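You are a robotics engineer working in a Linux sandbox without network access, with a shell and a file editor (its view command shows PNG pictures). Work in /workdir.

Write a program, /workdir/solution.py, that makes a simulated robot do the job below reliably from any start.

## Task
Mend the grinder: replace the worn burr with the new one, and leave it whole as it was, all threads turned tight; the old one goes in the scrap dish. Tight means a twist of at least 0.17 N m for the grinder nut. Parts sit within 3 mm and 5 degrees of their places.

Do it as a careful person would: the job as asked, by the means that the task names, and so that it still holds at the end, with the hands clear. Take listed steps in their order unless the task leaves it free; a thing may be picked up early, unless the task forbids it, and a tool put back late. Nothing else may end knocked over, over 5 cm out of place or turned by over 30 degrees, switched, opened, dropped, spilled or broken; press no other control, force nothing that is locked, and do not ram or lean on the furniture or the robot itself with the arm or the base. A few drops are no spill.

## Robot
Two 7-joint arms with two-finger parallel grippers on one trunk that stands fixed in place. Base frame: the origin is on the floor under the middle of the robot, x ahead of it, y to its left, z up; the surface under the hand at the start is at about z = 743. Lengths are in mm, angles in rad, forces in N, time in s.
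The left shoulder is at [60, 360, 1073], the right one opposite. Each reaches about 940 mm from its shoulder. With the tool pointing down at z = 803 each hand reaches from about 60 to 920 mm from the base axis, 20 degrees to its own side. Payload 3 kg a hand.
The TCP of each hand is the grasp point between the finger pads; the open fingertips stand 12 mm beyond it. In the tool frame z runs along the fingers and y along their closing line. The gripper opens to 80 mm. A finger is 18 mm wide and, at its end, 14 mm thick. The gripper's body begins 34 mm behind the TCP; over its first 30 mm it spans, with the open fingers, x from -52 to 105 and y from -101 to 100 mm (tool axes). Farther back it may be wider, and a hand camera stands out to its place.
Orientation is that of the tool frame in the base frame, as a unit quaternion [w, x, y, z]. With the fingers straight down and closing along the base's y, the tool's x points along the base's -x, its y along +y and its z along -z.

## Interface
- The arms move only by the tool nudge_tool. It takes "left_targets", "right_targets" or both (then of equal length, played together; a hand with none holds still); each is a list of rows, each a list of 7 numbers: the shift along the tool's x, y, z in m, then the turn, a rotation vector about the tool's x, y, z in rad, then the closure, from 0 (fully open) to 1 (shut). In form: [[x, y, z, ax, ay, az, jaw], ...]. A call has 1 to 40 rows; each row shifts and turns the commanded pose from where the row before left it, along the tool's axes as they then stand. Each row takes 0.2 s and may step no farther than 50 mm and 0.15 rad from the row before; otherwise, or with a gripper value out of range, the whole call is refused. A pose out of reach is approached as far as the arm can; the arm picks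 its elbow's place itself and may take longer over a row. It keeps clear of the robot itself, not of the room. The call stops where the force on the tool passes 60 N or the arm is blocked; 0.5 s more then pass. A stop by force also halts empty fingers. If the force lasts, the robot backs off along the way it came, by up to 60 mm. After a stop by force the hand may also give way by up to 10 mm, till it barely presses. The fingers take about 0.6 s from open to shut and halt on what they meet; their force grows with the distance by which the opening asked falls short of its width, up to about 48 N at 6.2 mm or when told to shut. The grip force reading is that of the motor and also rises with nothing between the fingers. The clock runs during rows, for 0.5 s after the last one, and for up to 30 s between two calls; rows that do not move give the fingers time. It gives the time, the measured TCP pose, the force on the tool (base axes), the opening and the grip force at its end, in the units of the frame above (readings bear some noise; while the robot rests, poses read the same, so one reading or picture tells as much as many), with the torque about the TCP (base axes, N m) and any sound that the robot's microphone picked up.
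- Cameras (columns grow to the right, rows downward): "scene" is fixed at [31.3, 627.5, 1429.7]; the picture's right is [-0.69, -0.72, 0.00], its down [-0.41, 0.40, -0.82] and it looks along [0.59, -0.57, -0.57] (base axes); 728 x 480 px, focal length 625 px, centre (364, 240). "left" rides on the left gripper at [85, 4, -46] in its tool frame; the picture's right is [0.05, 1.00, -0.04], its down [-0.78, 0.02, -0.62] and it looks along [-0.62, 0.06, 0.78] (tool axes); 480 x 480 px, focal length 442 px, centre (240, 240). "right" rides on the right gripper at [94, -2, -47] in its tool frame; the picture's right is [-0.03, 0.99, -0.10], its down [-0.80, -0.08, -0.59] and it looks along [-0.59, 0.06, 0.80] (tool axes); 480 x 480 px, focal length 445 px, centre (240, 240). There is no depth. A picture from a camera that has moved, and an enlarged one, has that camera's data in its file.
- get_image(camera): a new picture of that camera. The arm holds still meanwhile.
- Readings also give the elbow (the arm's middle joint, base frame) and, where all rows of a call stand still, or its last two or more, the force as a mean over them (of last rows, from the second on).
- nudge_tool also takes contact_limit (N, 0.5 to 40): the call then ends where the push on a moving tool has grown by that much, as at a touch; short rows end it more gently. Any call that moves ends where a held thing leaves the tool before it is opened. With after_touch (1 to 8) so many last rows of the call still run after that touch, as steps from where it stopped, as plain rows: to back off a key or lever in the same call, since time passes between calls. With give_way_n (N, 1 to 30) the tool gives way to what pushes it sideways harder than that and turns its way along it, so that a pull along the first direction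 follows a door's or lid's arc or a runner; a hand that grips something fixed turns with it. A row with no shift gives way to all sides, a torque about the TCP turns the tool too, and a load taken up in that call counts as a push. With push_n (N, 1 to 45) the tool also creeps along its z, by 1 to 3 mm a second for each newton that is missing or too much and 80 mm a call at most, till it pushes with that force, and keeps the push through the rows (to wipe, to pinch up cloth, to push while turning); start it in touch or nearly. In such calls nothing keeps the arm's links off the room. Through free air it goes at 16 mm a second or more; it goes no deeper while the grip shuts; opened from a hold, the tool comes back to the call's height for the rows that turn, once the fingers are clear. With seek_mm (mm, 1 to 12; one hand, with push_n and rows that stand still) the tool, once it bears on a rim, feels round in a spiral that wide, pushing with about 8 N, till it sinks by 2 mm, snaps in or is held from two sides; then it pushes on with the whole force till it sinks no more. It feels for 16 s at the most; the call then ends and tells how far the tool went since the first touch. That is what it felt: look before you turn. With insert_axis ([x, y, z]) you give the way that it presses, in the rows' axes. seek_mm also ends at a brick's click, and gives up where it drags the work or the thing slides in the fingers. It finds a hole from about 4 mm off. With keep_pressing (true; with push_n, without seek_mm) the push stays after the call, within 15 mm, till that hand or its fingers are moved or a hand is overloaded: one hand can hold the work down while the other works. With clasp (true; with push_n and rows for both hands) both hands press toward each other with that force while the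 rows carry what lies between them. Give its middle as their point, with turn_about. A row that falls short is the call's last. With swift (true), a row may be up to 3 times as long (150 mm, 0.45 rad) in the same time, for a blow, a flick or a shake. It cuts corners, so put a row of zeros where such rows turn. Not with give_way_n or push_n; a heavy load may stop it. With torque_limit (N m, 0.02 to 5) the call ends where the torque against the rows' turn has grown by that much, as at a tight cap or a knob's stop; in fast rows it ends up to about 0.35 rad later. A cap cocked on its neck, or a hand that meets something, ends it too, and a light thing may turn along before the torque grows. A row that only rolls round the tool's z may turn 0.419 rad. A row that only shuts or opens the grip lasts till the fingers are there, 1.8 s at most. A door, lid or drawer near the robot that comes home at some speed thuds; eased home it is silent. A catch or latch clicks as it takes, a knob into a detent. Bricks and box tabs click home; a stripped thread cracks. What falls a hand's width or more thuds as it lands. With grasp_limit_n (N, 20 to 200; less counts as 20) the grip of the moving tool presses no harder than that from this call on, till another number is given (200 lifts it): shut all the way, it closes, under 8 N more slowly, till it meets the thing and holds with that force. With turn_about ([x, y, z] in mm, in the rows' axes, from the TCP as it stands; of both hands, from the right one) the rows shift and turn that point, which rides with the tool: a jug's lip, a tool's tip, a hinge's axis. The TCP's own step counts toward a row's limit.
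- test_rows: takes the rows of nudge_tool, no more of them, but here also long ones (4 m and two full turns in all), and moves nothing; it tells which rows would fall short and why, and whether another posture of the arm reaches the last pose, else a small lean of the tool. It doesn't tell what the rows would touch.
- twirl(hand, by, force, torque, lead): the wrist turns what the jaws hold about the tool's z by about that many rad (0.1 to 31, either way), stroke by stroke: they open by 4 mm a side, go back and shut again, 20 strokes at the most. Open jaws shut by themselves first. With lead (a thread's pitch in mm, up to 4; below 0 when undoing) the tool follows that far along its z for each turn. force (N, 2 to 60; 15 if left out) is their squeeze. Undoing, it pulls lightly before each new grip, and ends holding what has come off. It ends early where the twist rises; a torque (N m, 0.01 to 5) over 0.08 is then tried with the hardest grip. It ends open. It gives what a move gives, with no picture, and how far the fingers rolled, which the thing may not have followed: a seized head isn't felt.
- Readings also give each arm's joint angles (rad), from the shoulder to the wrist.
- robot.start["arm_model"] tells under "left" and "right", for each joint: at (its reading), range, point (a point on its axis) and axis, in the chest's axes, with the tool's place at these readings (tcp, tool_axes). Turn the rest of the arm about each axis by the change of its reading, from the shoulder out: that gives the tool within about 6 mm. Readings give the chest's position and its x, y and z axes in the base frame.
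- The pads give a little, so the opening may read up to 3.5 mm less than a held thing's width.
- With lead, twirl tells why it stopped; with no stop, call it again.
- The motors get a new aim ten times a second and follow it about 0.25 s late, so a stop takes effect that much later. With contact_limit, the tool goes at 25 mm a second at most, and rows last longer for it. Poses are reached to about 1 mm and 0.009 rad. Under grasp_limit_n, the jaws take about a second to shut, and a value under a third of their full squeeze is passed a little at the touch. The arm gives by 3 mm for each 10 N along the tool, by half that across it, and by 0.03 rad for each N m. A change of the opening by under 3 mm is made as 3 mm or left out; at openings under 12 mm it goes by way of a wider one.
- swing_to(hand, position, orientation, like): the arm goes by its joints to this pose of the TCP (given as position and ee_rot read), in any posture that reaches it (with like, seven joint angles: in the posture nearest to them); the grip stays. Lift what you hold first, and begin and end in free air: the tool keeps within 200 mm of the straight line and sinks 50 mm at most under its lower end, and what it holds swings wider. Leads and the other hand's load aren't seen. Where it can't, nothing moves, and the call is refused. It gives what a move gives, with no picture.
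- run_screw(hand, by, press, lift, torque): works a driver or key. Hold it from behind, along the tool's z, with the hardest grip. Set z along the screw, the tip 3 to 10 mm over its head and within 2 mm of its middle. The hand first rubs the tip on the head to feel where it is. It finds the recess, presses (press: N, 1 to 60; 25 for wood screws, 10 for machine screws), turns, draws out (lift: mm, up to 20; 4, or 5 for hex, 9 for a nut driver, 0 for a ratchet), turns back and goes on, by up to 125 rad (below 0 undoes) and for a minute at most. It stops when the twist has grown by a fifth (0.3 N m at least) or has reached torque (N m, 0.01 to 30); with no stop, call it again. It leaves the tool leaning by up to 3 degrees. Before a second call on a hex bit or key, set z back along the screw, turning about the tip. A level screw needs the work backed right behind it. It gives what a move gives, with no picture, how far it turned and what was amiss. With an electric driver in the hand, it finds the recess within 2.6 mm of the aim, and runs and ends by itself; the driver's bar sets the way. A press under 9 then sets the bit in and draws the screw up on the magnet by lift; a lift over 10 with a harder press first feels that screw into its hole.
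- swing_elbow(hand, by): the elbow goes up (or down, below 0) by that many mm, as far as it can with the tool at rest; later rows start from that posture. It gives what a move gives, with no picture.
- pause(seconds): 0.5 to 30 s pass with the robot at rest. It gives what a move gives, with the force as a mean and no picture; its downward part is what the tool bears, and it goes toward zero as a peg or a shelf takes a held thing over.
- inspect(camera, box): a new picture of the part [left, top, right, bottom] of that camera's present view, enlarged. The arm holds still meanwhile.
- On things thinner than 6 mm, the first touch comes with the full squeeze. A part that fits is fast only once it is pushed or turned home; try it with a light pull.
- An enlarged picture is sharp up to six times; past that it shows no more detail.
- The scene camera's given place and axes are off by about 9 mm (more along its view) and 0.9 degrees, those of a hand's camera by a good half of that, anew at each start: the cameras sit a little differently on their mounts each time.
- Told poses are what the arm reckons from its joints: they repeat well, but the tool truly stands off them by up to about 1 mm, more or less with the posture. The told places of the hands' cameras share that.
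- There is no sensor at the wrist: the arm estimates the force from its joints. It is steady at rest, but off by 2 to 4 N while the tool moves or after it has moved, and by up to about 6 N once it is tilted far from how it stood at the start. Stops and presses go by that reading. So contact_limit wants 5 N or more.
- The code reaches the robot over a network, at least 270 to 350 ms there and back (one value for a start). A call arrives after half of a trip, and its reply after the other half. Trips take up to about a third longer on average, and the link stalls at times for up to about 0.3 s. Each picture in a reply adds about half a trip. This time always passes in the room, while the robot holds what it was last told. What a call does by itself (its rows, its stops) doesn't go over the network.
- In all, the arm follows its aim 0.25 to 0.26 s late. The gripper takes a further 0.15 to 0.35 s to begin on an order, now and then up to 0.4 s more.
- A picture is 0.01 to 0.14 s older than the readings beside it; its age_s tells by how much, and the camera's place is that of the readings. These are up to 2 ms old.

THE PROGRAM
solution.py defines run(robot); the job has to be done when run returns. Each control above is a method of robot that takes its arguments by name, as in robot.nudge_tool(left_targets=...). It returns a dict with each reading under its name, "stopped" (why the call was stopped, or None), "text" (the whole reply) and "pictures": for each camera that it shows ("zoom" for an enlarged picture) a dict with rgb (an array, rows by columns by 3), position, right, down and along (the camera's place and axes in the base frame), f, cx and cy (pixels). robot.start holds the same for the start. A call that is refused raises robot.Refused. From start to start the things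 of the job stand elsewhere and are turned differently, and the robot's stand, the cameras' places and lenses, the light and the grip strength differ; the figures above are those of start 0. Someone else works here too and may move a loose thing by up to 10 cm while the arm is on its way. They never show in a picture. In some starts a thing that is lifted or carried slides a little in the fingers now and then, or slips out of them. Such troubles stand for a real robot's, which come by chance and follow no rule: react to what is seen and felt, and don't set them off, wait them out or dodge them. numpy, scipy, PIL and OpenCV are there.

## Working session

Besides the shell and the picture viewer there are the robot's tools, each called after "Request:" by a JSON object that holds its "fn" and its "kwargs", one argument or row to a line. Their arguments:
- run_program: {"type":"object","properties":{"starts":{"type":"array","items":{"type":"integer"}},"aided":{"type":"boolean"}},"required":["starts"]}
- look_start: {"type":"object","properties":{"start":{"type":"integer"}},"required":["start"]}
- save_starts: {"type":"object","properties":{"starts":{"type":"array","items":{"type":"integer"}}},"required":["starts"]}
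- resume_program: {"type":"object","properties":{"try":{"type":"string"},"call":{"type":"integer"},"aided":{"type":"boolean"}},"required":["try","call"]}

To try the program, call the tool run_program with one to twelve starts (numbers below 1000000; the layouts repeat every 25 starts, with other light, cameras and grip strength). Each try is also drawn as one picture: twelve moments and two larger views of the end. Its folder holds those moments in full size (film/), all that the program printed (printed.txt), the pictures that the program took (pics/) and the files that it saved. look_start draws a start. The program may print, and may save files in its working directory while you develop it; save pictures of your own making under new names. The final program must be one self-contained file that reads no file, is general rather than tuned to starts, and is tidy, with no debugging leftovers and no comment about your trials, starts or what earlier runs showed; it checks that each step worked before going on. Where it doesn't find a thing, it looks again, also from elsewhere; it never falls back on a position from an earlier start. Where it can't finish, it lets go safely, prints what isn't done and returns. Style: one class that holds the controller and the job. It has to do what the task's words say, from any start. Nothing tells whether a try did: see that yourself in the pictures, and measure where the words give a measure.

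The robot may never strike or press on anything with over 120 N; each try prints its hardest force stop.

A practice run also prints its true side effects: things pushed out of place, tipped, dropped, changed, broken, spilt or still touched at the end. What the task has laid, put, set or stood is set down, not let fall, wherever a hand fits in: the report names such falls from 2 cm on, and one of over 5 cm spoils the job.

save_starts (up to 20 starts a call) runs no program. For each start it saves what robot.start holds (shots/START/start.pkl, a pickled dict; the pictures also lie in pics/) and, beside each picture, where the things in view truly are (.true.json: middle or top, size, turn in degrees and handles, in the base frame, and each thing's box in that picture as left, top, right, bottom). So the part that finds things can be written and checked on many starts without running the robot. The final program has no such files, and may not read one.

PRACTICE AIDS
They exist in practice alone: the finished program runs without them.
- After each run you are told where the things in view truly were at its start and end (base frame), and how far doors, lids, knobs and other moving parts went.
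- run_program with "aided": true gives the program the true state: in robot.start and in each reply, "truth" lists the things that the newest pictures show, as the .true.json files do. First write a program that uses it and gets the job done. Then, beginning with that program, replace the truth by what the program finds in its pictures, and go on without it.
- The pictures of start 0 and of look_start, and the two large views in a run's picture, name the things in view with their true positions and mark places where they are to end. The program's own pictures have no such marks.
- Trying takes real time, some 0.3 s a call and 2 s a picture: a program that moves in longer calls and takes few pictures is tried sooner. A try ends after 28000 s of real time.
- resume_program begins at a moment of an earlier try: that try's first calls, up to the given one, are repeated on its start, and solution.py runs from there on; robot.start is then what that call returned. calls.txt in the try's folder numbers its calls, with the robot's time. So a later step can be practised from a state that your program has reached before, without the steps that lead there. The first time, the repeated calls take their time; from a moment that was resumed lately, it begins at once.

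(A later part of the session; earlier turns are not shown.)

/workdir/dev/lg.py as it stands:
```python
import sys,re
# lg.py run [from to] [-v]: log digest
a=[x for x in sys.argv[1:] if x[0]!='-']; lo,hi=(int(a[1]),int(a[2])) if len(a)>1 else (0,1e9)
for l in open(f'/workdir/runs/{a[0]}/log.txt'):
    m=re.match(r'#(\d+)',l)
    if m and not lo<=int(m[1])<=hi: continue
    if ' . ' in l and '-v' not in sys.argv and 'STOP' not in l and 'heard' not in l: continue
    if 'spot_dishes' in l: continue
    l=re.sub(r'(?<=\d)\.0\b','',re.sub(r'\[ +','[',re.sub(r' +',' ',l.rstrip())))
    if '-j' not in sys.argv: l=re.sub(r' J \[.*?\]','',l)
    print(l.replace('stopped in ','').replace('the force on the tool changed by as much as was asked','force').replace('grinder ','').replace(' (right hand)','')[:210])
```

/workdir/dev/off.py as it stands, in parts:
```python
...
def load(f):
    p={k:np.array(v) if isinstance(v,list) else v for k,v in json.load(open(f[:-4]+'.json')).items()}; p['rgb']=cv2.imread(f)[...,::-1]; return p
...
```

Request:
{"fn": "run_program", "kwargs": {
  "starts": [59,68,69,70,71,72,73,74,75,76,77,78],
  "aided": true
}}

```text
start 59: the program ran to its end; ended at 858 s after 346 calls; force stops 0; side effects: none; picture: runs/035_start59/film.png
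truly, at the start (base frame, mm): grinder foot middle [658.0, -89.0, 814.0], turned -34.0 degrees; burr middle [565.0, 49.0, 749.0], turned -24.0 degrees; grinder barrel middle [658.0, -89.0, 802.0], turned -34.0 degrees; grinder head middle [658.0, -89.0, 862.0], turned -34.0 degrees; grinder nut middle [658.0, -89.0, 891.0], turned -34.0 degrees; mill scrap top [773.0, 24.0, 740.0], turned -73.0 degrees; spares dish middle [570.0, 35.0, 742.0], turned -69.0 degrees
truly, at the end (base frame, mm): grinder foot middle [661.0, -91.0, 814.0], turned -34.0 degrees; burr middle [662.0, -92.0, 765.0], turned 116.0 degrees; grinder barrel middle [663.0, -93.0, 802.0], turned -17.0 degrees; grinder head middle [662.0, -92.0, 862.0], turned -17.0 degrees; grinder nut middle [661.0, -91.0, 890.0], turned -13.0 degrees; worn burr middle [776.0, 25.0, 749.0], turned -20.0 degrees; mill scrap top [773.0, 24.0, 740.0], turned -73.0 degrees; spares dish middle [570.0, 35.0, 742.0], turned -69.0 degrees
The grinder is mended.

start 68: the program ran to its end; ended at 947 s after 386 calls; force stops 0; side effects: none; picture: runs/035_start68/film.png
truly, at the start (base frame, mm): grinder foot middle [505.0, -95.0, 820.0], turned -114.0 degrees; burr middle [375.0, 54.0, 751.0], turned -157.0 degrees; grinder barrel middle [505.0, -95.0, 808.0], turned -114.0 degrees; grinder head middle [505.0, -95.0, 871.0], turned -114.0 degrees; grinder nut middle [505.0, -95.0, 901.0], turned -143.0 degrees; mill scrap top [545.0, 61.0, 742.0], turned -24.0 degrees; box leaflet middle [784.0, -504.0, 875.0], turned -98.0 degrees; grinder leaflet middle [847.0, -74.0, 875.0], turned -98.0 degrees
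truly, at the end (base frame, mm): grinder foot middle [505.0, -98.0, 820.0], turned -117.0 degrees; grinder barrel middle [506.0, -99.0, 808.0], turned -107.0 degrees; grinder head middle [505.0, -98.0, 871.0], turned -113.0 degrees; grinder nut middle [505.0, -98.0, 900.0], turned -141.0 degrees; worn burr middle [545.0, 61.0, 751.0], turned -75.0 degrees; mill scrap top [545.0, 61.0, 742.0], turned -24.0 degrees; scrap dish middle [545.0, 61.0, 744.0], turned -24.0 degrees; spares dish middle [392.0, 65.0, 744.0], turned -128.0 degrees
Trying again: the head slipped out of the fingers.
The grinder is mended.

start 69: the program ran to its end; ended at 950 s after 365 calls; force stops 0; side effects: none; picture: runs/035_start69/film.png
truly, at the start (base frame, mm): grinder foot middle [533.0, -114.0, 811.0], turned -109.0 degrees; burr middle [479.0, 107.0, 745.0], turned 32.0 degrees; grinder barrel middle [533.0, -114.0, 799.0], turned -109.0 degrees; grinder head middle [533.0, -114.0, 860.0], turned -109.0 degrees; grinder nut middle [533.0, -114.0, 889.0], turned -109.0 degrees; mill scrap top [645.0, -18.0, 736.0], turned -94.0 degrees; spares dish middle [466.0, 115.0, 738.0], turned -102.0 degrees; scrap dish middle [645.0, -18.0, 738.0], turned -94.0 degrees
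truly, at the end (base frame, mm): grinder foot middle [533.0, -117.0, 811.0], turned -111.0 degrees; grinder barrel middle [533.0, -119.0, 799.0], turned -104.0 degrees; grinder head middle [533.0, -118.0, 860.0], turned -103.0 degrees; grinder nut middle [533.0, -117.0, 889.0], turned -82.0 degrees; worn burr middle [647.0, -17.0, 745.0], turned -97.0 degrees; mill scrap top [646.0, -18.0, 736.0], turned -94.0 degrees; scrap dish middle [646.0, -18.0, 738.0], turned -94.0 degrees; spares dish middle [466.0, 115.0, 738.0], turned -102.0 degrees
The grinder is mended.

start 70: the program ran to its end; ended at 896 s after 359 calls; force stops 0; side effects: none; picture: runs/035_start70/film.png
truly, at the start (base frame, mm): grinder foot middle [587.0, -62.0, 824.0], turned -71.0 degrees; burr middle [398.0, 71.0, 759.0], turned 137.0 degrees; grinder barrel middle [587.0, -62.0, 813.0], turned -71.0 degrees; grinder head middle [587.0, -62.0, 873.0], turned -71.0 degrees; grinder nut middle [587.0, -62.0, 901.0], turned -71.0 degrees; mill scrap top [681.0, 127.0, 750.0], turned -71.0 degrees; scrap dish middle [681.0, 127.0, 752.0], turned -71.0 degrees; spares dish middle [412.0, 67.0, 752.0], turned -77.0 degrees
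truly, at the end (base frame, mm): grinder foot middle [589.0, -65.0, 824.0], turned -72.0 degrees; grinder barrel middle [590.0, -65.0, 813.0], turned -64.0 degrees; grinder head middle [590.0, -66.0, 873.0], turned -60.0 degrees; grinder nut middle [589.0, -65.0, 901.0], turned -34.0 degrees; worn burr middle [687.0, 125.0, 759.0], turned -74.0 degrees; mill scrap top [681.0, 127.0, 750.0], turned -71.0 degrees; spares dish middle [412.0, 67.0, 752.0], turned -77.0 degrees
The grinder is mended.

start 71: the program ran to its end; ended at 852 s after 343 calls; force stops 0; side effects: none; picture: runs/035_start71/film.png
truly, at the start (base frame, mm): grinder foot middle [598.0, -31.0, 829.0], turned -97.0 degrees; burr middle [678.0, 139.0, 759.0], turned -107.0 degrees; grinder barrel middle [598.0, -31.0, 817.0], turned -97.0 degrees; grinder head middle [598.0, -31.0, 881.0], turned -97.0 degrees; grinder nut middle [598.0, -31.0, 912.0], turned -135.0 degrees; mill scrap top [711.0, -96.0, 749.0], turned -50.0 degrees; spares dish middle [687.0, 123.0, 751.0], turned -77.0 degrees
truly, at the end (base frame, mm): grinder foot middle [599.0, -33.0, 829.0], turned -97.0 degrees; burr middle [600.0, -33.0, 777.0], turned -118.0 degrees; grinder barrel middle [601.0, -33.0, 817.0], turned -107.0 degrees; grinder head middle [600.0, -33.0, 881.0], turned -87.0 degrees; grinder nut middle [599.0, -33.0, 911.0], turned -79.0 degrees; worn burr middle [711.0, -96.0, 759.0], turned -172.0 degrees; mill scrap top [711.0, -96.0, 749.0], turned -50.0 degrees; scrap dish middle [711.0, -96.0, 751.0], turned -50.0 degrees
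The grinder is mended.

start 72: the program ran to its end; ended at 866 s after 353 calls; force stops 0; side effects: none; picture: runs/035_start72/film.png
truly, at the start (base frame, mm): grinder foot middle [560.0, 25.0, 823.0], turned -109.0 degrees; burr middle [540.0, 194.0, 758.0], turned -87.0 degrees; grinder barrel middle [560.0, 25.0, 811.0], turned -109.0 degrees; grinder head middle [560.0, 25.0, 870.0], turned -109.0 degrees; grinder nut middle [560.0, 25.0, 899.0], turned 155.0 degrees; mill scrap top [698.0, 141.0, 749.0], turned -151.0 degrees; spares dish middle [524.0, 208.0, 751.0], turned -73.0 degrees; scrap dish middle [698.0, 141.0, 751.0], turned -151.0 degrees
truly, at the end (base frame, mm): grinder foot middle [561.0, 24.0, 823.0], turned -109.0 degrees; burr middle [560.0, 24.0, 774.0], turned -136.0 degrees; grinder barrel middle [560.0, 24.0, 811.0], turned -99.0 degrees; grinder head middle [561.0, 24.0, 870.0], turned -99.0 degrees; grinder nut middle [561.0, 24.0, 898.0], turned -89.0 degrees; worn burr middle [697.0, 137.0, 758.0], turned -150.0 degrees; mill scrap top [697.0, 138.0, 749.0], turned -150.0 degrees; scrap dish middle [697.0, 138.0, 751.0], turned -150.0 degrees; spares dish middle [524.0, 208.0, 751.0], turned -73.0 degrees
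The grinder is mended.

start 73: the program ran to its end; ended at 828 s after 349 calls; force stops 0; side effects: none; picture: runs/035_start73/film.png
truly, at the start (base frame, mm): grinder foot middle [458.0, -43.0, 828.0], turned -161.0 degrees; burr middle [395.0, 99.0, 762.0], turned -57.0 degrees; grinder barrel middle [458.0, -43.0, 816.0], turned -161.0 degrees; grinder head middle [458.0, -43.0, 876.0], turned -161.0 degrees; grinder nut middle [458.0, -43.0, 904.0], turned -161.0 degrees; mill scrap top [632.0, 58.0, 753.0], turned -11.0 degrees
truly, at the end (base frame, mm): grinder foot middle [458.0, -45.0, 828.0], turned -159.0 degrees; grinder barrel middle [457.0, -46.0, 816.0], turned -161.0 degrees; grinder head middle [458.0, -46.0, 876.0], turned -146.0 degrees; grinder nut middle [458.0, -45.0, 904.0], turned 151.0 degrees; worn burr middle [631.0, 59.0, 762.0], turned -153.0 degrees; mill scrap top [632.0, 58.0, 753.0], turned -11.0 degrees; spares dish middle [419.0, 106.0, 755.0], turned -62.0 degrees; scrap dish middle [632.0, 58.0, 755.0], turned -11.0 degrees
The grinder is mended.

start 74: the program ran to its end; ended at 1166 s after 482 calls; force stops 0; side effects: none; picture: runs/035_start74/film.png
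truly, at the start (base frame, mm): grinder foot middle [534.0, -74.0, 809.0], turned -121.0 degrees; burr middle [420.0, 31.0, 743.0], turned -50.0 degrees; grinder barrel middle [534.0, -74.0, 797.0], turned -121.0 degrees; grinder head middle [534.0, -74.0, 857.0], turned -121.0 degrees; grinder nut middle [534.0, -74.0, 886.0], turned -121.0 degrees; mill scrap top [639.0, 84.0, 734.0], turned -56.0 degrees; scrap dish middle [639.0, 84.0, 736.0], turned -56.0 degrees; spares dish middle [435.0, 29.0, 736.0], turned -85.0 degrees
truly, at the end (base frame, mm): grinder foot middle [499.0, -124.0, 809.0], turned -137.0 degrees; grinder barrel middle [499.0, -126.0, 797.0], turned -126.0 degrees; grinder head middle [499.0, -125.0, 857.0], turned -130.0 degrees; grinder nut middle [499.0, -124.0, 886.0], turned -165.0 degrees; worn burr middle [640.0, 84.0, 743.0], turned -105.0 degrees; mill scrap top [639.0, 84.0, 734.0], turned -56.0 degrees; spares dish middle [435.0, 29.0, 736.0], turned -85.0 degrees
Trying again: the nut slipped out of the fingers.
Trying again: the nut is not where it was.
Trying again: the nut slipped out of the fingers.
The grinder is mended.

start 75: the program ran to its end; ended at 851 s after 358 calls; force stops 0; side effects: none; picture: runs/035_start75/film.png
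truly, at the start (base frame, mm): grinder foot middle [401.0, 61.0, 821.0], turned -144.0 degrees; burr middle [390.0, 204.0, 756.0], turned -31.0 degrees; grinder barrel middle [401.0, 61.0, 810.0], turned -144.0 degrees; grinder head middle [401.0, 61.0, 870.0], turned -144.0 degrees; grinder nut middle [401.0, 61.0, 899.0], turned -78.0 degrees; mill scrap top [549.0, 132.0, 747.0], turned -172.0 degrees; spares dish middle [388.0, 219.0, 749.0], turned -82.0 degrees; scrap dish middle [549.0, 132.0, 749.0], turned -172.0 degrees
truly, at the end (base frame, mm): grinder foot middle [402.0, 59.0, 821.0], turned -143.0 degrees; grinder barrel middle [403.0, 58.0, 809.0], turned -131.0 degrees; grinder head middle [403.0, 58.0, 870.0], turned -133.0 degrees; grinder nut middle [402.0, 59.0, 898.0], turned -140.0 degrees; worn burr middle [545.0, 131.0, 756.0], turned -137.0 degrees; mill scrap top [549.0, 132.0, 747.0], turned -172.0 degrees; spares dish middle [388.0, 219.0, 749.0], turned -82.0 degrees; scrap dish middle [549.0, 132.0, 749.0], turned -172.0 degrees
The grinder is mended.

start 76: the program ran to its end; ended at 841 s after 345 calls; force stops 0; side effects: none; picture: runs/035_start76/film.png
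truly, at the start (base frame, mm): grinder foot middle [500.0, -80.0, 819.0], turned -54.0 degrees; burr middle [501.0, 41.0, 757.0], turned 162.0 degrees; grinder barrel middle [500.0, -80.0, 808.0], turned -54.0 degrees; grinder head middle [500.0, -80.0, 866.0], turned -54.0 degrees; grinder nut middle [500.0, -80.0, 894.0], turned -55.0 degrees; mill scrap top [688.0, 22.0, 748.0], turned 73.0 degrees; scrap dish middle [688.0, 22.0, 750.0], turned 73.0 degrees; spares dish middle [523.0, 45.0, 750.0], turned -94.0 degrees; grinder leaflet middle [907.0, -14.0, 867.0], turned -81.0 degrees
truly, at the end (base frame, mm): grinder foot middle [503.0, -91.0, 819.0], turned -53.0 degrees; grinder barrel middle [504.0, -89.0, 808.0], turned -36.0 degrees; grinder head middle [504.0, -90.0, 866.0], turned -40.0 degrees; grinder nut middle [503.0, -91.0, 893.0], turned -14.0 degrees; worn burr middle [687.0, 25.0, 757.0], turned -163.0 degrees; mill scrap top [689.0, 23.0, 748.0], turned 73.0 degrees; spares dish middle [523.0, 45.0, 750.0], turned -94.0 degrees; scrap dish middle [689.0, 23.0, 750.0], turned 73.0 degrees
The grinder is mended.

start 77: the program ran to its end; ended at 831 s after 348 calls; force stops 0; side effects: none; picture: runs/035_start77/film.png
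truly, at the start (base frame, mm): grinder foot middle [584.0, -169.0, 817.0], turned -107.0 degrees; burr middle [371.0, -23.0, 751.0], turned 140.0 degrees; grinder barrel middle [584.0, -169.0, 805.0], turned -107.0 degrees; grinder head middle [584.0, -169.0, 866.0], turned -107.0 degrees; grinder nut middle [584.0, -169.0, 894.0], turned -107.0 degrees; mill scrap top [593.0, -24.0, 741.0], turned -140.0 degrees; spares dish middle [396.0, -28.0, 743.0], turned -117.0 degrees; grinder leaflet middle [842.0, -198.0, 864.0], turned -95.0 degrees
truly, at the end (base frame, mm): grinder foot middle [586.0, -172.0, 817.0], turned -106.0 degrees; burr middle [587.0, -173.0, 767.0], turned 104.0 degrees; grinder barrel middle [587.0, -174.0, 805.0], turned -96.0 degrees; grinder head middle [587.0, -173.0, 866.0], turned -95.0 degrees; grinder nut middle [586.0, -172.0, 894.0], turned -113.0 degrees; worn burr middle [592.0, -27.0, 751.0], turned -36.0 degrees; mill scrap top [593.0, -24.0, 741.0], turned -140.0 degrees; grinder leaflet middle [842.0, -198.0, 864.0], turned -95.0 degrees; scrap dish middle [593.0, -24.0, 743.0], turned -140.0 degrees
The grinder is mended.

start 78: the program ran to its end; ended at 933 s after 381 calls; force stops 0; side effects: none; picture: runs/035_start78/film.png
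truly, at the start (base frame, mm): grinder foot middle [531.0, -129.0, 831.0], turned -122.0 degrees; burr middle [455.0, 15.0, 763.0], turned 172.0 degrees; grinder barrel middle [531.0, -129.0, 819.0], turned -122.0 degrees; grinder head middle [531.0, -129.0, 881.0], turned -122.0 degrees; grinder nut middle [531.0, -129.0, 911.0], turned -122.0 degrees; mill scrap top [695.0, -181.0, 753.0], turned -69.0 degrees; spares dish middle [484.0, 18.0, 755.0], turned -106.0 degrees
truly, at the end (base frame, mm): grinder foot middle [531.0, -131.0, 831.0], turned -124.0 degrees; grinder barrel middle [532.0, -132.0, 819.0], turned -122.0 degrees; grinder head middle [532.0, -132.0, 881.0], turned -114.0 degrees; grinder nut middle [531.0, -131.0, 911.0], turned -117.0 degrees; worn burr middle [696.0, -178.0, 763.0], turned -123.0 degrees; mill scrap top [695.0, -181.0, 753.0], turned -69.0 degrees; scrap dish middle [695.0, -181.0, 755.0], turned -69.0 degrees; spares dish middle [484.0, 18.0, 755.0], turned -106.0 degrees
Trying again: the barrel slipped out of the fingers.
The grinder is mended.
```

```bash
cd /workdir; grep -n "TRUE grinder foot" runs/035_*/log.txt | sed 's/runs.035_//; s/.log.txt//; s/  */ /g' | cut -c1-110; python dev/lg.py 035_start74 | grep -v "twist\|turn_down\|TRUE nut" | cut -c1-170 | head -120
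```

```text
start74:414:#346 845s TRUE grinder foot [516.0, -101.0, 809.0] tilt 0 yaw -133.0
start74:420:#348 848s TRUE grinder foot [501.0, -124.0, 809.0] tilt 0 yaw -136.0
start74:584:#465 1136s TRUE grinder foot [499.0, -124.0, 809.0] tilt 0 yaw -137.0
start76:179:#160 419s TRUE grinder foot [503.0, -88.0, 819.0] tilt 0 yaw -54.0
start76:182:#161 421s TRUE grinder foot [503.0, -90.0, 820.0] tilt 0 yaw -54.0
#0 0s == prepare new burr
#29 45s calibrate -> True
#45 86s confirm new burr -> new burr [419.5 30.4 743.8] tilt 1 err [-0.5 -0.6 0.8] truetilt 0
#45 86s hunt new burr ->
#45 86s prepare new burr -> True
#45 86s == lay_aside nut
#48 91s spot True 0.73 foot [534 -74.4 807.8] tilt 0 err [-0 -0.4 -1.2] truetilt 0 | worn burr [534 -74.4 758.9] tilt 0
#48 91s find nut -> nut [534 -74.4 885.8] tilt 0 err [-0 -0.4 -0.2] truetilt 0
#51 99s spot True 0.83 foot [534.1 -74.6 807.8] tilt 0 err [0.1 -0.6 -1.2] truetilt 0 | worn burr [534.1 -74.6 758.9] tilt 0
#55 112s spot True 0.82 foot [533.9 -74.4 807.8] tilt 0 err [-0.1 -0.4 -1.2] truetilt 0 | worn burr [533.9 -74.4 758.9] tilt 0
#59 124s steady ->
#62 129s spot True 0.72 foot [535.9 -76.2 807.8] tilt 0 err [-0.1 -0.2 -1.2] truetilt 0 | worn burr [535.9 -76.2 758.9] tilt 0
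#97 279s unscrew ->
#105 301s set_down ->
#106 303s TRUE barrel [533, -76, 797] tilt 0 yaw -123
#106 303s TRUE head [534, -76, 857] tilt 0 yaw -123
#110 311s lay_aside nut -> False
#110 311s == lay_aside nut
#111 311s spot True 0.86 nut [670.6 -219.7 736.6] tilt 0 err [0.6 0.3 -1.4] truetilt 0
#111 311s find nut -> nut [670.6 -219.7 736.6] tilt 0 err [0.6 0.3 -1.4] truetilt 0
#111 311s lay_aside nut -> True
#111 311s == lay_aside head
#114 315s spot True 0.8 foot [534.2 -76.3 807.8] tilt 0 err [-0.8 -0.3 -1.2] truetilt 0 | worn burr [534.2 -76.3 758.9] tilt 0
#114 315s find head -> head [533.9 -76.2 856.2] tilt 0 err [-0.1 -0.2 -0.8] truetilt 0
#117 318s spot True 0.84 foot [534.3 -76.5 807.8] tilt 0 err [-0.7 -0.5 -1.2] truetilt 0 | worn burr [534.3 -76.5 758.9] tilt 0
#120 326s pick head -> True
#121 328s TRUE head [534, -76, 938] tilt 0 yaw -124
#123 331s TRUE head [531, -121, 928] tilt 0 yaw -127
#124 340s TRUE head [523, -269, 809] tilt 0 yaw -136
#125 343s TRUE head [521, -309, 781] tilt 0 yaw -138
#126 346s TRUE head [521, -309, 751] tilt 0 yaw -138
#126 346s . set_down>creep r 9 [520.8 -309.8 23.4] [196 90] e [0 0 0] F [0.4 -1.5 0.9] Tz 0.02 op 56.2 STOP row 9: force; the
#128 349s set_down ->
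#128 349s lay_aside head -> False
#128 349s == lay_aside head
#129 349s spot True 0.95 head [522.2 -309 749.8] tilt 0 err [1.2 -0 -1.2] truetilt 0
#129 349s find head -> head [522.2 -309 749.8] tilt 0 err [1.2 -0 -1.2] truetilt 0
#129 349s lay_aside head -> True
#129 349s == lay_aside barrel
#132 353s spot True 0.76 foot [534.2 -76.2 807.8] tilt 0 err [0.2 -0.2 -1.2] truetilt 0 | worn burr [534.2 -76.2 758.9] tilt 0
#132 353s find barrel -> barrel [533.2 -75.8 795.9] tilt 0 err [0.2 0.2 -1.1] truetilt 0
#136 364s spot True 0.88 foot [534.2 -76.5 807.8] tilt 0 err [0.2 -0.5 -1.2] truetilt 0 | worn burr [534.2 -76.5 758.9] tilt 0
#139 372s pick barrel -> True
#140 376s TRUE barrel [533, -76, 986] tilt 2 yaw -124
#142 379s TRUE barrel [535, -124, 982] tilt 2 yaw -128
#143 388s TRUE barrel [541, -279, 909] tilt 2 yaw -142
#144 397s TRUE barrel [548, -435, 850] tilt 2 yaw -155
#145 401s TRUE barrel [550, -489, 829] tilt 2 yaw -160
#146 405s TRUE barrel [551, -490, 778] tilt 2 yaw -160
#148 409s set_down ->
#148 409s lay_aside barrel -> False
#148 409s == lay_aside barrel
#149 409s spot True 0.92 barrel [550.2 -491.4 775.8] tilt 0 err [0.2 -0.4 -1.2] truetilt 0
#149 409s find barrel -> barrel [550.2 -491.4 775.8] tilt 0 err [0.2 -0.4 -1.2] truetilt 0
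#149 409s lay_aside barrel -> True
#149 409s == scrap worn burr
#159 442s spot True 0.66 foot [534.3 -76.1 807.8] tilt 0 err [0.3 -0.1 -1.2] truetilt 0 | worn burr [533.4 -76.5 759] tilt 0 err [0.4 -0.5 -1] truetilt 0
#159 442s find worn burr -> worn burr [533.4 -76.5 759] tilt 0 err [0.4 -0.5 -1] truetilt 0
#162 452s spot True 0.79 foot [534.4 -76.3 807.8] tilt 0 err [0.4 -0.3 -1.2] truetilt 0 | worn burr [533.2 -76.7 759] tilt 0 err [0.2 -0.7 -1] truetilt 0
#165 459s pick worn burr -> True
#166 463s TRUE worn burr [533, -76, 924] tilt 0 yaw -121
#168 465s TRUE worn burr [547, -56, 925] tilt 1 yaw -120
#169 474s TRUE worn burr [632, 73, 844] tilt 5 yaw -106
#170 478s TRUE worn burr [639, 84, 774] tilt 5 yaw -105
#171 480s TRUE worn burr [640, 84, 746] tilt 5 yaw -105
#171 480s . set_down>creep r 8 [639.9 83.9 26.4] [108 27] e [0 0 0] F [5.3 -5.8 0.4] Tz 0.5 op 37 STOP row 8: force; the
#172 482s TRUE worn burr [640, 84, 743] tilt 0 yaw -105
#173 484s set_down ->
#173 484s scrap worn burr -> False
#173 484s == scrap worn burr
#180 493s spot True 0.87 worn burr [640.2 83.4 742.3] tilt 0 err [0.2 -0.6 -0.7] truetilt 0
#180 493s find worn burr -> worn burr [640.2 83.4 742.3] tilt 0 err [0.2 -0.6 -0.7] truetilt 0
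#180 493s scrap worn burr -> True
#180 493s == put_on new burr
#183 496s spot True 0.7 foot [533.8 -76.7 807.8] tilt 0 err [-0.2 -0.7 -1.2] truetilt 0
#183 496s find_stack ->
#187 501s spot True 0.92 new burr [419.6 30.4 743.8] tilt 1 err [-0.4 -0.6 0.8] truetilt 0
#187 501s find new burr -> new burr [419.6 30.4 743.8] tilt 1 err [-0.4 -0.6 0.8] truetilt 0
#190 510s spot True 0.93 new burr [420 30.7 743.8] tilt 1 err [-0 -0.3 0.8] truetilt 0
#192 512s spot True 0.98 new burr [419.8 30.7 743.8] tilt 1 err [-0.2 -0.3 0.8] truetilt 0
#194 518s pick new burr -> True
#196 523s TRUE burr [496, -41, 907] tilt 0 yaw -131
#197 527s TRUE burr [533, -76, 923] tilt 0 yaw -172
#198 530s TRUE burr [534, -76, 870] tilt 0 yaw -172
#199 535s TRUE burr [534, -78, 797] tilt 22 yaw -172
#200 538s TRUE burr [535, -78, 765] tilt 22 yaw -172
#200 538s . feel_down>creep r 10 [535.1 -81.8 43.2] [91 22] e [0 0 0] F [2.9 -5.7 1.4] Tz 0.52 op 37 STOP row 10: force; the
#201 540s TRUE burr [534, -75, 760] tilt 0 yaw -178
#202 542s slide_on ->
#202 542s put_on new burr -> False
#202 542s == put_on new burr
#203 542s spot True 0.8 foot [534.7 -75.4 807.8] tilt 0 err [-0.3 -0.4 -1.2] truetilt 0 | new burr [533.7 -75.8 759.5] tilt 0 err [-0.3 -0.8 -0.5] truetilt 0
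#203 542s find new burr -> new burr [533.7 -75.8 759.5] tilt 0 err [-0.3 -0.8 -0.5] truetilt 0
#203 542s put_on new burr -> True
#203 542s == put_on barrel
#204 542s spot True 0.8 foot [534.8 -75 807.8] tilt 0 err [-0.2 -0 -1.2] truetilt 0 | new burr [533.7 -75.7 759.5] tilt 0 err [-0.3 -0.7 -0.5] truetilt 0
#204 542s find_stack ->
#207 547s spot True 0.85 barrel [549.9 -491.7 775.8] tilt 0 err [-0.1 -0.7 -1.2] truetilt 0
#207 547s find barrel -> barrel [549.9 -491.7 775.8] tilt 0 err [-0.1 -0.7 -1.2] truetilt 0
#212 560s spot True 0.91 barrel [550.1 -491 775.8] tilt 0 err [0.1 0 -1.2] truetilt 0
#214 562s spot True 0.91 barrel [550 -491.3 775.8] tilt 0 err [-0 -0.3 -1.2] truetilt 0
#216 568s pick barrel -> True
#218 574s TRUE barrel [534, -76, 987] tilt 0 yaw -111
#219 579s TRUE barrel [535, -76, 910] tilt 0 yaw -111
#220 584s TRUE barrel [535, -76, 838] tilt 0 yaw -111
#221 587s TRUE barrel [535, -76, 797] tilt 0 yaw -111
#223 591s slide_on ->
#223 591s put_on barrel -> False
#223 591s == put_on barrel
#224 591s spot True 0.87 foot [534.8 -75.2 807.8] tilt 0 err [-0.2 -0.2 -1.2] truetilt 0 | barrel [535.3 -76.1 796.7] tilt 0 err [0.3 -0.1 -0.3] truetilt 0
#224 591s find barrel -> barrel [535.3 -76.1 796.7] tilt 0 err [0.3 -0.1 -0.3] truetilt 0
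#224 591s put_on barrel -> True
#224 591s == put_on head
#225 591s spot True 0.88 foot [534.8 -75.2 807.8] tilt 0 err [-0.2 -0.2 -1.2] truetilt 0 | barrel [535.3 -76.3 796.8] tilt 0 err [0.3 -0.3 -0.2] truetilt 0
#225 591s find_stack ->
#228 596s spot True 0.88 head [521.1 -309.7 749.8] tilt 0 err [0.1 -0.7 -1.2] truetilt 0
#228 596s find head -> head [521.1 -309.7 749.8] tilt 0 err [0.1 -0.7 -1.2] truetilt 0
#231 604s spot True 0.97 head [522.3 -309.3 749.8] tilt 0 err [1.3 -0.3 -1.2] truetilt 0
#233 606s spot True 0.99 head [522.5 -309.5 749.8] tilt 0 err [1.5 -0.5 -1.2] truetilt 0
#235 612s pick head -> True
```

```bash
cd /workdir && python dev/lg.py 035_start74 245 330 | cut -c1-170; echo ....; python dev/lg.py 035_start74 331 375 -v| cut -c1-190
```

```text
#248 636s spot True 0.76 nut [670.8 -219.6 736.6] tilt 0 err [0.8 0.4 -1.4] truetilt 0
#248 636s find nut -> nut [670.8 -219.6 736.6] tilt 0 err [0.8 0.4 -1.4] truetilt 0
#251 642s spot True 0.76 foot [533.9 -75.5 807.8] tilt 0 err [-0.1 -0.5 -1.2] truetilt 0 | head [533.8 -75.8 857] tilt 0 err [-0.2 -0.8 0] truetilt 0
#255 655s spot True 0.76 foot [534 -75.5 807.8] tilt 0 err [-0 -0.5 -1.2] truetilt 0 | head [533.7 -75.9 857] tilt 0 err [-0.3 -0.9 0] truetilt 0
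#259 666s steady ->
#263 676s spot True 0.84 nut [670.7 -219.9 736.6] tilt 0 err [0.7 0.1 -1.4] truetilt 0
#265 678s spot True 0.82 nut [671.3 -219.7 736.6] tilt 0 err [1.3 0.3 -1.4] truetilt 0
#267 683s pick nut -> True
#269 686s TRUE nut [634, -208, 740] tilt 167 yaw 169
#269 686s . follow>go r 20 [631.4 -177.8 131.9] [228 90] e [0 0 0] F [3 -1.7 -0.7] Tz 0.15 op 0 STOP row 8: the held thing left the tool; the commanded pose is now the
#269 686s !! screw_on LookupError('the nut slipped out of the fingers')
#269 686s !! put_on nut LookupError('the nut slipped out of the fingers')
#270 688s TRUE nut [624, -216, 738] tilt 180 yaw 157
#276 701s recover ->
#276 701s == put_on nut
#279 704s spot True 0.74 foot [535.4 -76.6 807.8] tilt 0 err [-0.6 0.4 -1.2] truetilt 0 | head [535.1 -77.2 856.9] tilt 0 err [0.1 -0.2 -0.1] truetilt 0
#279 704s find_stack ->
#289 722s confirm nut -> nut [624.1 -216.3 736.7] tilt 179 err [0.1 -0.3 -1.3] truetilt 180
#289 722s hunt nut ->
#289 722s find nut -> nut [624.1 -216.3 736.7] tilt 179 err [0.1 -0.3 -1.3] truetilt 180
#293 729s spot True 0.74 nut [624.9 -216 736.7] tilt 179 err [0.9 -0 -1.3] truetilt 180
#295 731s spot True 0.75 nut [625.4 -215.8 736.7] tilt 179 err [1.4 0.2 -1.3] truetilt 180
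#297 736s pick nut -> True
#299 742s TRUE nut [640, -308, 774] tilt 100 yaw 38
#300 744s TRUE nut [639, -308, 744] tilt 100 yaw 38
#301 746s TRUE nut [635, -311, 742] tilt 89 yaw 21
#302 748s set_down ->
#302 748s put_on nut -> False
#302 748s == put_on nut
#305 753s spot True 0.73 foot [535.6 -76.9 807.8] tilt 0 err [-0.4 0.1 -1.2] truetilt 0 | head [534.8 -77.1 856.8] tilt 0 err [-0.2 -0.1 -0.2] truetilt 0
#305 753s find_stack ->
#312 771s confirm nut -> nut [635.5 -311.1 741.7] tilt 89 err [-0.5 -0.1 0.7] truetilt 88
#312 771s find nut -> nut [635.5 -311.1 741.7] tilt 89 err [-0.5 -0.1 0.7] truetilt 88
#315 778s spot True 0.78 nut [635.8 -311.1 741.7] tilt 89 err [-0.2 -0.1 0.7] truetilt 88
#316 780s TRUE nut [682, -278, 741] tilt 89 yaw 176
#317 780s spot False 0.06 nut [635.8 -311.1 741.7] tilt 89 err [-46.2 -33.1 0.7] truetilt 89
#317 780s !! pick nut LookupError('the nut is not where it was')
#317 780s !! put_on nut LookupError('the nut is not where it was')
#319 789s recover ->
#319 789s == put_on nut
#322 793s spot True 0.74 foot [536 -77.2 807.8] tilt 0 err [-0 -0.2 -1.2] truetilt 0 | head [535.1 -77.5 856.8] tilt 0 err [0.1 -0.5 -0.2] truetilt 0
#322 793s find_stack ->
#329 810s confirm nut -> nut [635.8 -311.1 741.7] tilt 89 err [-46.2 -33.1 0.7] truetilt 89
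....
#331 815s . follow>go r 8 [486.3 -140.9 279.7] [245 85] e [-0.8 -0.4 -0.7] F [1.4 0.9 -0.4] Tz 0.09 op 80
#332 815s spot True 0.74 foot [535.5 -76.5 807.8] tilt 0 err [-0.5 0.5 -1.2] truetilt 0 | head [535 -77 856.8] tilt 0 err [0 0 -0.2] truetilt 0
#332 815s find_stack ->
#334 819s . follow>go r 10 [624.2 -285.4 394.2] [185 60] e [-0.7 0.1 0.5] F [2.1 0.5 -0.2] Tz -0.02 op 80
#337 824s . follow>go r 6 [668.4 -270.5 202.9] [147 77] e [0.1 0.8 -0.3] F [2.5 -3.3 -1.5] Tz 0 op 80
#338 829s . follow>go r 21 [690.3 -263.6 107.2] [127 85] e [0.2 0.5 -0.6] F [1.5 -1.1 -0.3] Tz 0.01 op 80
#341 834s . follow>go r 17 [673.7 -284.8 107.2] [247 85] e [-0.1 0.8 -0.5] F [4.2 -0.8 -1] Tz -0.15 op 80
#342 834s confirm nut -> nut [682.6 -278.4 741.2] tilt 89 err [0.6 -0.4 0.2] truetilt 89
#342 834s hunt nut ->
#342 834s find nut -> nut [682.6 -278.4 741.2] tilt 89 err [0.6 -0.4 0.2] truetilt 89
#344 842s . follow>go r 24 [689.2 -212.6 64.1] [265 38] e [0.5 -0.2 1] F [-0.1 -1.2 0.1] Tz 0.01 op 35.5
#345 842s spot True 0.72 nut [682.3 -278.1 741.2] tilt 89 err [0.3 -0.1 0.2] truetilt 89
#346 845s TRUE foot [516, -101, 809] tilt 0 yaw -133
#346 845s TRUE burr [516, -101, 760] tilt 0 yaw 170
#346 845s TRUE barrel [515, -102, 797] tilt 0 yaw -123
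#346 845s TRUE head [515, -101, 857] tilt 0 yaw -125
#346 845s . close_on>go r 4 [685.6 -244.4 38] [265 38] e [0.2 -0 0.2] F [0.1 -0.4 0.2] Tz -0.08 op 35.5 the right forearm leant on something, up to 10 N
#347 845s spot True 0.76 nut [682 -278 741.2] tilt 89 err [0 0 0.2] truetilt 89
#348 848s TRUE foot [501, -124, 809] tilt 0 yaw -136
#348 848s TRUE burr [501, -124, 760] tilt 0 yaw 167
#348 848s TRUE barrel [501, -125, 797] tilt 0 yaw -126
#348 848s TRUE head [500, -124, 857] tilt 0 yaw -130
#348 848s . close_on>creep r 9 [682.8 -271.2 17] [265 38] e [0.1 -0.4 0] F [1 0.2 -1.1] Tz -0.02 op 35.5
#349 850s . close_on>grip r 1 [682.9 -270.9 17.4] [265 38] e [0.2 -0.1 0.4] F [0.9 0.3 -0.8] Tz -0.02 op 22
#349 850s pick nut -> True
#351 855s TRUE nut [653, -331, 738] tilt 0 yaw 117
#351 855s . follow>go r 17 [667.9 -305.3 46.8] [203 110] e [0 0 0] F [3.4 -1.1 1.1] Tz 0.29 op 0 STOP row 16: the held thing left the tool; the commanded pose is now th
#351 855s !! set_down LookupError('the nut slipped out of the fingers')
#351 855s !! put_on nut LookupError('the nut slipped out of the fingers')
#352 856s . recover>grip r 1 [667.9 -305.5 46.7] [203 110] e [0 -0.2 -0.1] F [1.1 -2.8 -0.5] Tz 0.31 op 40
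#353 863s . recover>creep r 31 [653.5 -311.5 159.9] [203 110] e [-0.1 -0.2 -0.1] F [3.4 -1.5 0.2] Tz -0.07 op 40
#353 863s recover ->
#353 863s == put_on nut
#355 866s . follow>go r 9 [455.9 -92.2 280.2] [203 85] e [-0.9 -1.3 -0.2] F [2.6 -0.8 -0.7] Tz 0.06 op 80
#356 866s spot True 0.69 foot [500.9 -124 807.8] tilt 0 err [-0.1 -0 -1.2] truetilt 0 | head [500.2 -124.5 856.8] tilt 0 err [0.2 -0.5 -0.2] truetilt 0
#356 866s find_stack ->
#358 871s . follow>go r 8 [658.3 -278.4 392.5] [185 60] e [1.5 1.4 -1.1] F [3.1 -0.8 -2.1] Tz -0.01 op 80
#361 876s . follow>go r 7 [657.6 -300.5 189.2] [142 77] e [0.4 0.5 -1.1] F [3.1 -0.6 -0.6] Tz 0.08 op 80
#362 881s . follow>go r 18 [657 -310.5 103.5] [123 85] e [0.2 0.1 -0.2] F [2.3 -2.1 -0.3] Tz 0.07 op 80
#365 886s . follow>go r 17 [639 -331.2 103.4] [243 85] e [-0 -0.4 -0.3] F [3.5 -0.6 -0.4] Tz 0.12 op 80
#366 886s confirm nut -> nut [652.6 -331.6 737.9] tilt 1 err [-0.4 -0.6 -0.1] truetilt 0
#366 886s hunt nut ->
#366 886s find nut -> nut [652.6 -331.6 737.9] tilt 1 err [-0.4 -0.6 -0.1] truetilt 0
#368 894s . follow>go r 23 [515.3 -210.8 262.1] [88 40] e [0.6 -0.1 -0] F [4.5 -3.6 -0.8] Tz 0.44 op 80
#369 894s spot True 0.8 foot [501 -124.3 807.8] tilt 0 err [-0 -0.3 -1.2] truetilt 0 | head [500.3 -125.1 856.8] tilt 0 err [0.3 -1.1 -0.2] truetilt 0
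#371 898s . follow>go l 11 [493.3 115.8 188.2] [-134 32] e [-0.2 -0.1 -0.3] F [-0.9 0.8 1.5] Tz -0.15 op 79.8
#372 907s . follow>go l 40 [530.8 -41.1 78.7] [-110 3] e [-0.4 -0.6 -0.5] F [-1.8 0.6 1] Tz -0.11 op 79.8
#373 907s spot True 0.79 foot [501 -124.3 807.8] tilt 0 err [0 -0.3 -1.2] truetilt 0 | head [500.3 -125.1 856.8] tilt 0 err [0.3 -1.1 -0.2] truetilt 0
#374 910s . steady>go l 4 [517.7 -78 77.4] [-110 3] e [-0.1 0.4 0.3] F [-1.6 0.7 1.2] Tz -0.16 op 79.8
#375 914s . steady>creep l 14 [501.4 -125.3 74.7] [-110 3] e [0.5 0 0.3] F [-0.4 1.2 1.5] Tz -0.32 op 79.8
```

```bash
cd /workdir && python dev/lg.py 035_start76 154 168 -v| cut -c1-200
```

```text
#154 391s . close_on>grip r 1 [501.9 -82.8 35] [92 22] e [0 -0.3 -0] F [-0.1 -1.4 -0.7] Tz -0.15 op 36
#154 391s pick worn burr -> True
#155 395s TRUE worn burr [501, -82, 931] tilt 0 yaw -54
#155 395s . lift_off>go r 14 [502 -82.5 194] [92 22] e [0.1 0 -0.1] F [-0.9 -1.2 -1.4] Tz -0.38 op 36
#156 395s not in reach right [629 42.4 805.3] [341.3 32]
#158 405s TRUE worn burr [527, -74, 930] tilt 12 yaw -160
#158 405s . follow>go r 38 [528.8 -75.8 192.7] [341 32] e [-0.1 -0.5 0.1] F [-0.3 -0.1 -1] Tz 0.14 op 35.6
#159 414s TRUE worn burr [652, 2, 861] tilt 13 yaw -160
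#159 414s . follow>go r 40 [654.3 0 123.9] [341 32] e [0.6 -0.5 -0.2] F [-0.2 -0.2 -0.6] Tz 0.2 op 35.6
#160 419s TRUE foot [503, -88, 819] tilt 0 yaw -54
#160 419s TRUE worn burr [687, 23, 787] tilt 13 yaw -160
#160 419s . follow>go r 19 [690 21.5 50.1] [341 32] e [0.7 -0.5 0.3] F [1.6 -1.7 -0.6] Tz 0.31 op 35.6 the right forearm leant on something, up to 20 N
#161 421s TRUE foot [503, -90, 820] tilt 0 yaw -54
#161 421s TRUE worn burr [687, 23, 760] tilt 12 yaw -160
#161 421s . set_down>creep r 8 [690 21.8 22.6] [341 32] e [0.7 -0.2 2.8] F [0.1 -1.3 3.3] Tz 0.32 op 35.6
#162 423s TRUE worn burr [687, 25, 757] tilt 0 yaw -163
#162 423s . let_go>grip r 1 [689.9 21.8 22.6] [341 32] e [0.6 -0.2 2.8] F [0 -1.2 -1.8] Tz 0.32 op 48.5
#163 425s . let_go>go r 6 [629.3 42.2 59.6] [341 32] e [0.2 -0.2 0.1] F [1.5 -0.3 -0.5] Tz 0.12 op 48.5
#163 425s set_down ->
#163 425s scrap worn burr -> False
#163 425s == scrap worn burr
#164 425s not in reach right [688.9 -9.2 990.3] [131.3 60]
#166 435s . follow>go r 40 [556.9 -83.4 246.3] [131 60] e [-0.3 -0.7 -0.2] F [-1.2 -0.5 -0.7] Tz -0.12 op 79.5
#167 437s . follow>go r 4 [688.2 -9.6 245.9] [131 60] e [-0.7 -0.4 -0.5] F [-1.6 -0.2 -0.6] Tz -0.12 op 79.5
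```

```bash
cd /workdir; grep -n "leant\|struck\|knock" runs/0[23]*/log.txt | sed 's/runs.//; s/.log.txt//; s/  */ /g; s/ e \[.*op / op /' | cut -c1-220 | tail -30; python - <<'E'
import pickle,numpy as np,sys
sys.path.insert(0,'.')
np.set_printoptions(suppress=True,precision=2,linewidth=200)
d=pickle.load(open('runs/035_start76/state.pkl','rb'))['start']
m=d['arm_model']['right']
for k,v in m.items(): print(k,np.array(v))
print(d['right_elbow'],d['chest position'])
E
ls runs/035_start76/film; sed -n 158,163p runs/035_start76/calls.txt | cut -c1-200
```

```text
026_start20:164:#153 358s . set_down>creep r 7 [682.7 130.1 33.0] [88 38] op 37.3 J [0.4 1.1 0.3 1.3 1.1 0.6 1.1] STOP stopped in row 7 (right hand): the arm was blocked; the commanded pose is now the measured the right 
026_start20:166:#154 360s . set_down>creep r 3 [682.3 128.4 24.2] [88 38] op 37.4 J [0.4 1.1 0.3 1.3 1.1 0.6 1.1] the right wrist leant on something, up to 37 N stops so far: 1
030_start46:223:#196 390s . close_on>creep r 11 [678.6 136.6 33.7] [104 50] op 52.2 J [0.5 1.1 0.1 1.1 0.8 0.8 1.3] STOP stopped in row 11 (right hand): the arm was blocked; the commanded pose is now the measure the righ
030_start46:224:#197 391s . close_on>creep r 2 [678.6 137.9 30.0] [104 50] op 52.2 J [0.5 1.2 0.1 1.1 0.8 0.8 1.3] the right wrist leant on something, up to 5 N stops so far: 1
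035_start70:193:#171 485s . set_down>creep r 8 [683.3 128.9 51.3] [88 32] op 36.8 J [0.3 1.1 0.4 1.3 1.3 0.6 1.0] STOP stopped in row 4 (right hand): the arm was blocked (hand on something outside); the comman the right 
035_start70:195:#172 487s . set_down>creep r 8 [685.9 130.0 49.4] [88 32] op 36.8 J [0.3 1.1 0.3 1.3 1.2 0.6 1.0] STOP stopped in row 5 (right hand): the arm was blocked; the commanded pose is now the measured the right 
035_start70:197:#173 488s . let_go>grip r 1 [686.0 130.1 49.4] [88 32] op 49.6 J [0.3 1.1 0.3 1.3 1.2 0.6 1.0] the right wrist leant on something, up to 5 N
035_start70:198:#174 490s . let_go>go r 6 [683.2 66.2 89.4] [88 32] op 49.6 J [0.2 0.9 0.4 1.5 1.3 0.7 1.0] the right wrist leant on something, up to 5 N
035_start74:418:#346 845s . close_on>go r 4 [ 685.6 -244.4 38.0] [265 38] op 35.5 J [ 0.9 1.1 -0.7 1.4 -0.2 1.2 -1.0] the right forearm leant on something, up to 10 N
035_start76:181:#160 419s . follow>go r 19 [690.0 21.5 50.1] [341 32] op 35.6 J [ 0.5 0.9 0.2 1.6 -1.7 0.9 -0.8] the right forearm leant on something, up to 20 N
at [ 0.05 -0.49  0.08  2.45  0.04  1.18  0.11]
range [[-2.86  2.86]
 [-1.73  1.73]
 [-2.86  2.86]
 [ 0.1   3.04]
 [-2.86  2.86]
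 [-0.58  3.12]
 [-3.65  2.08]]
point [[  60.  -360.     0. ]
 [  60.  -360.     0. ]
 [ -88.9 -367.7  278.6]
 [ -16.9 -357.1  317.4]
 [ 367.3 -311.7  249.5]
 [ 367.3 -311.7  249.5]
 [ 454.9 -302.   142.6]]
axis [[ 0.    0.    1.  ]
 [-0.05  1.    0.  ]
 [-0.47 -0.02  0.88]
 [-0.12  0.99 -0.04]
 [ 0.92  0.1  -0.38]
 [-0.11  0.99  0.  ]
 [ 0.    0.   -1.  ]]
slides [False False False False False False False]
tcp [ 455.  -301.8   42.6]
tool_axes [[-1.  0. -0.]
 [ 0.  1.  0.]
 [ 0.  0. -1.]]
[-16.8, -357.0, 1389.9] [-0.1, 0.1, 1073.0]
00_0s.png
01_28s.png
02_74s.png
03_102s.png
04_141s.png
05_180s.png
06_272s.png
07_340s.png
08_435s.png
09_542s.png
10_748s.png
11_841s.png
158 405.1 s nudge_tool
159 414.1 s nudge_tool
160 418.8 s nudge_tool
161 421.3 s nudge_tool
162 423.3 s nudge_tool
163 425.4 s nudge_tool
```

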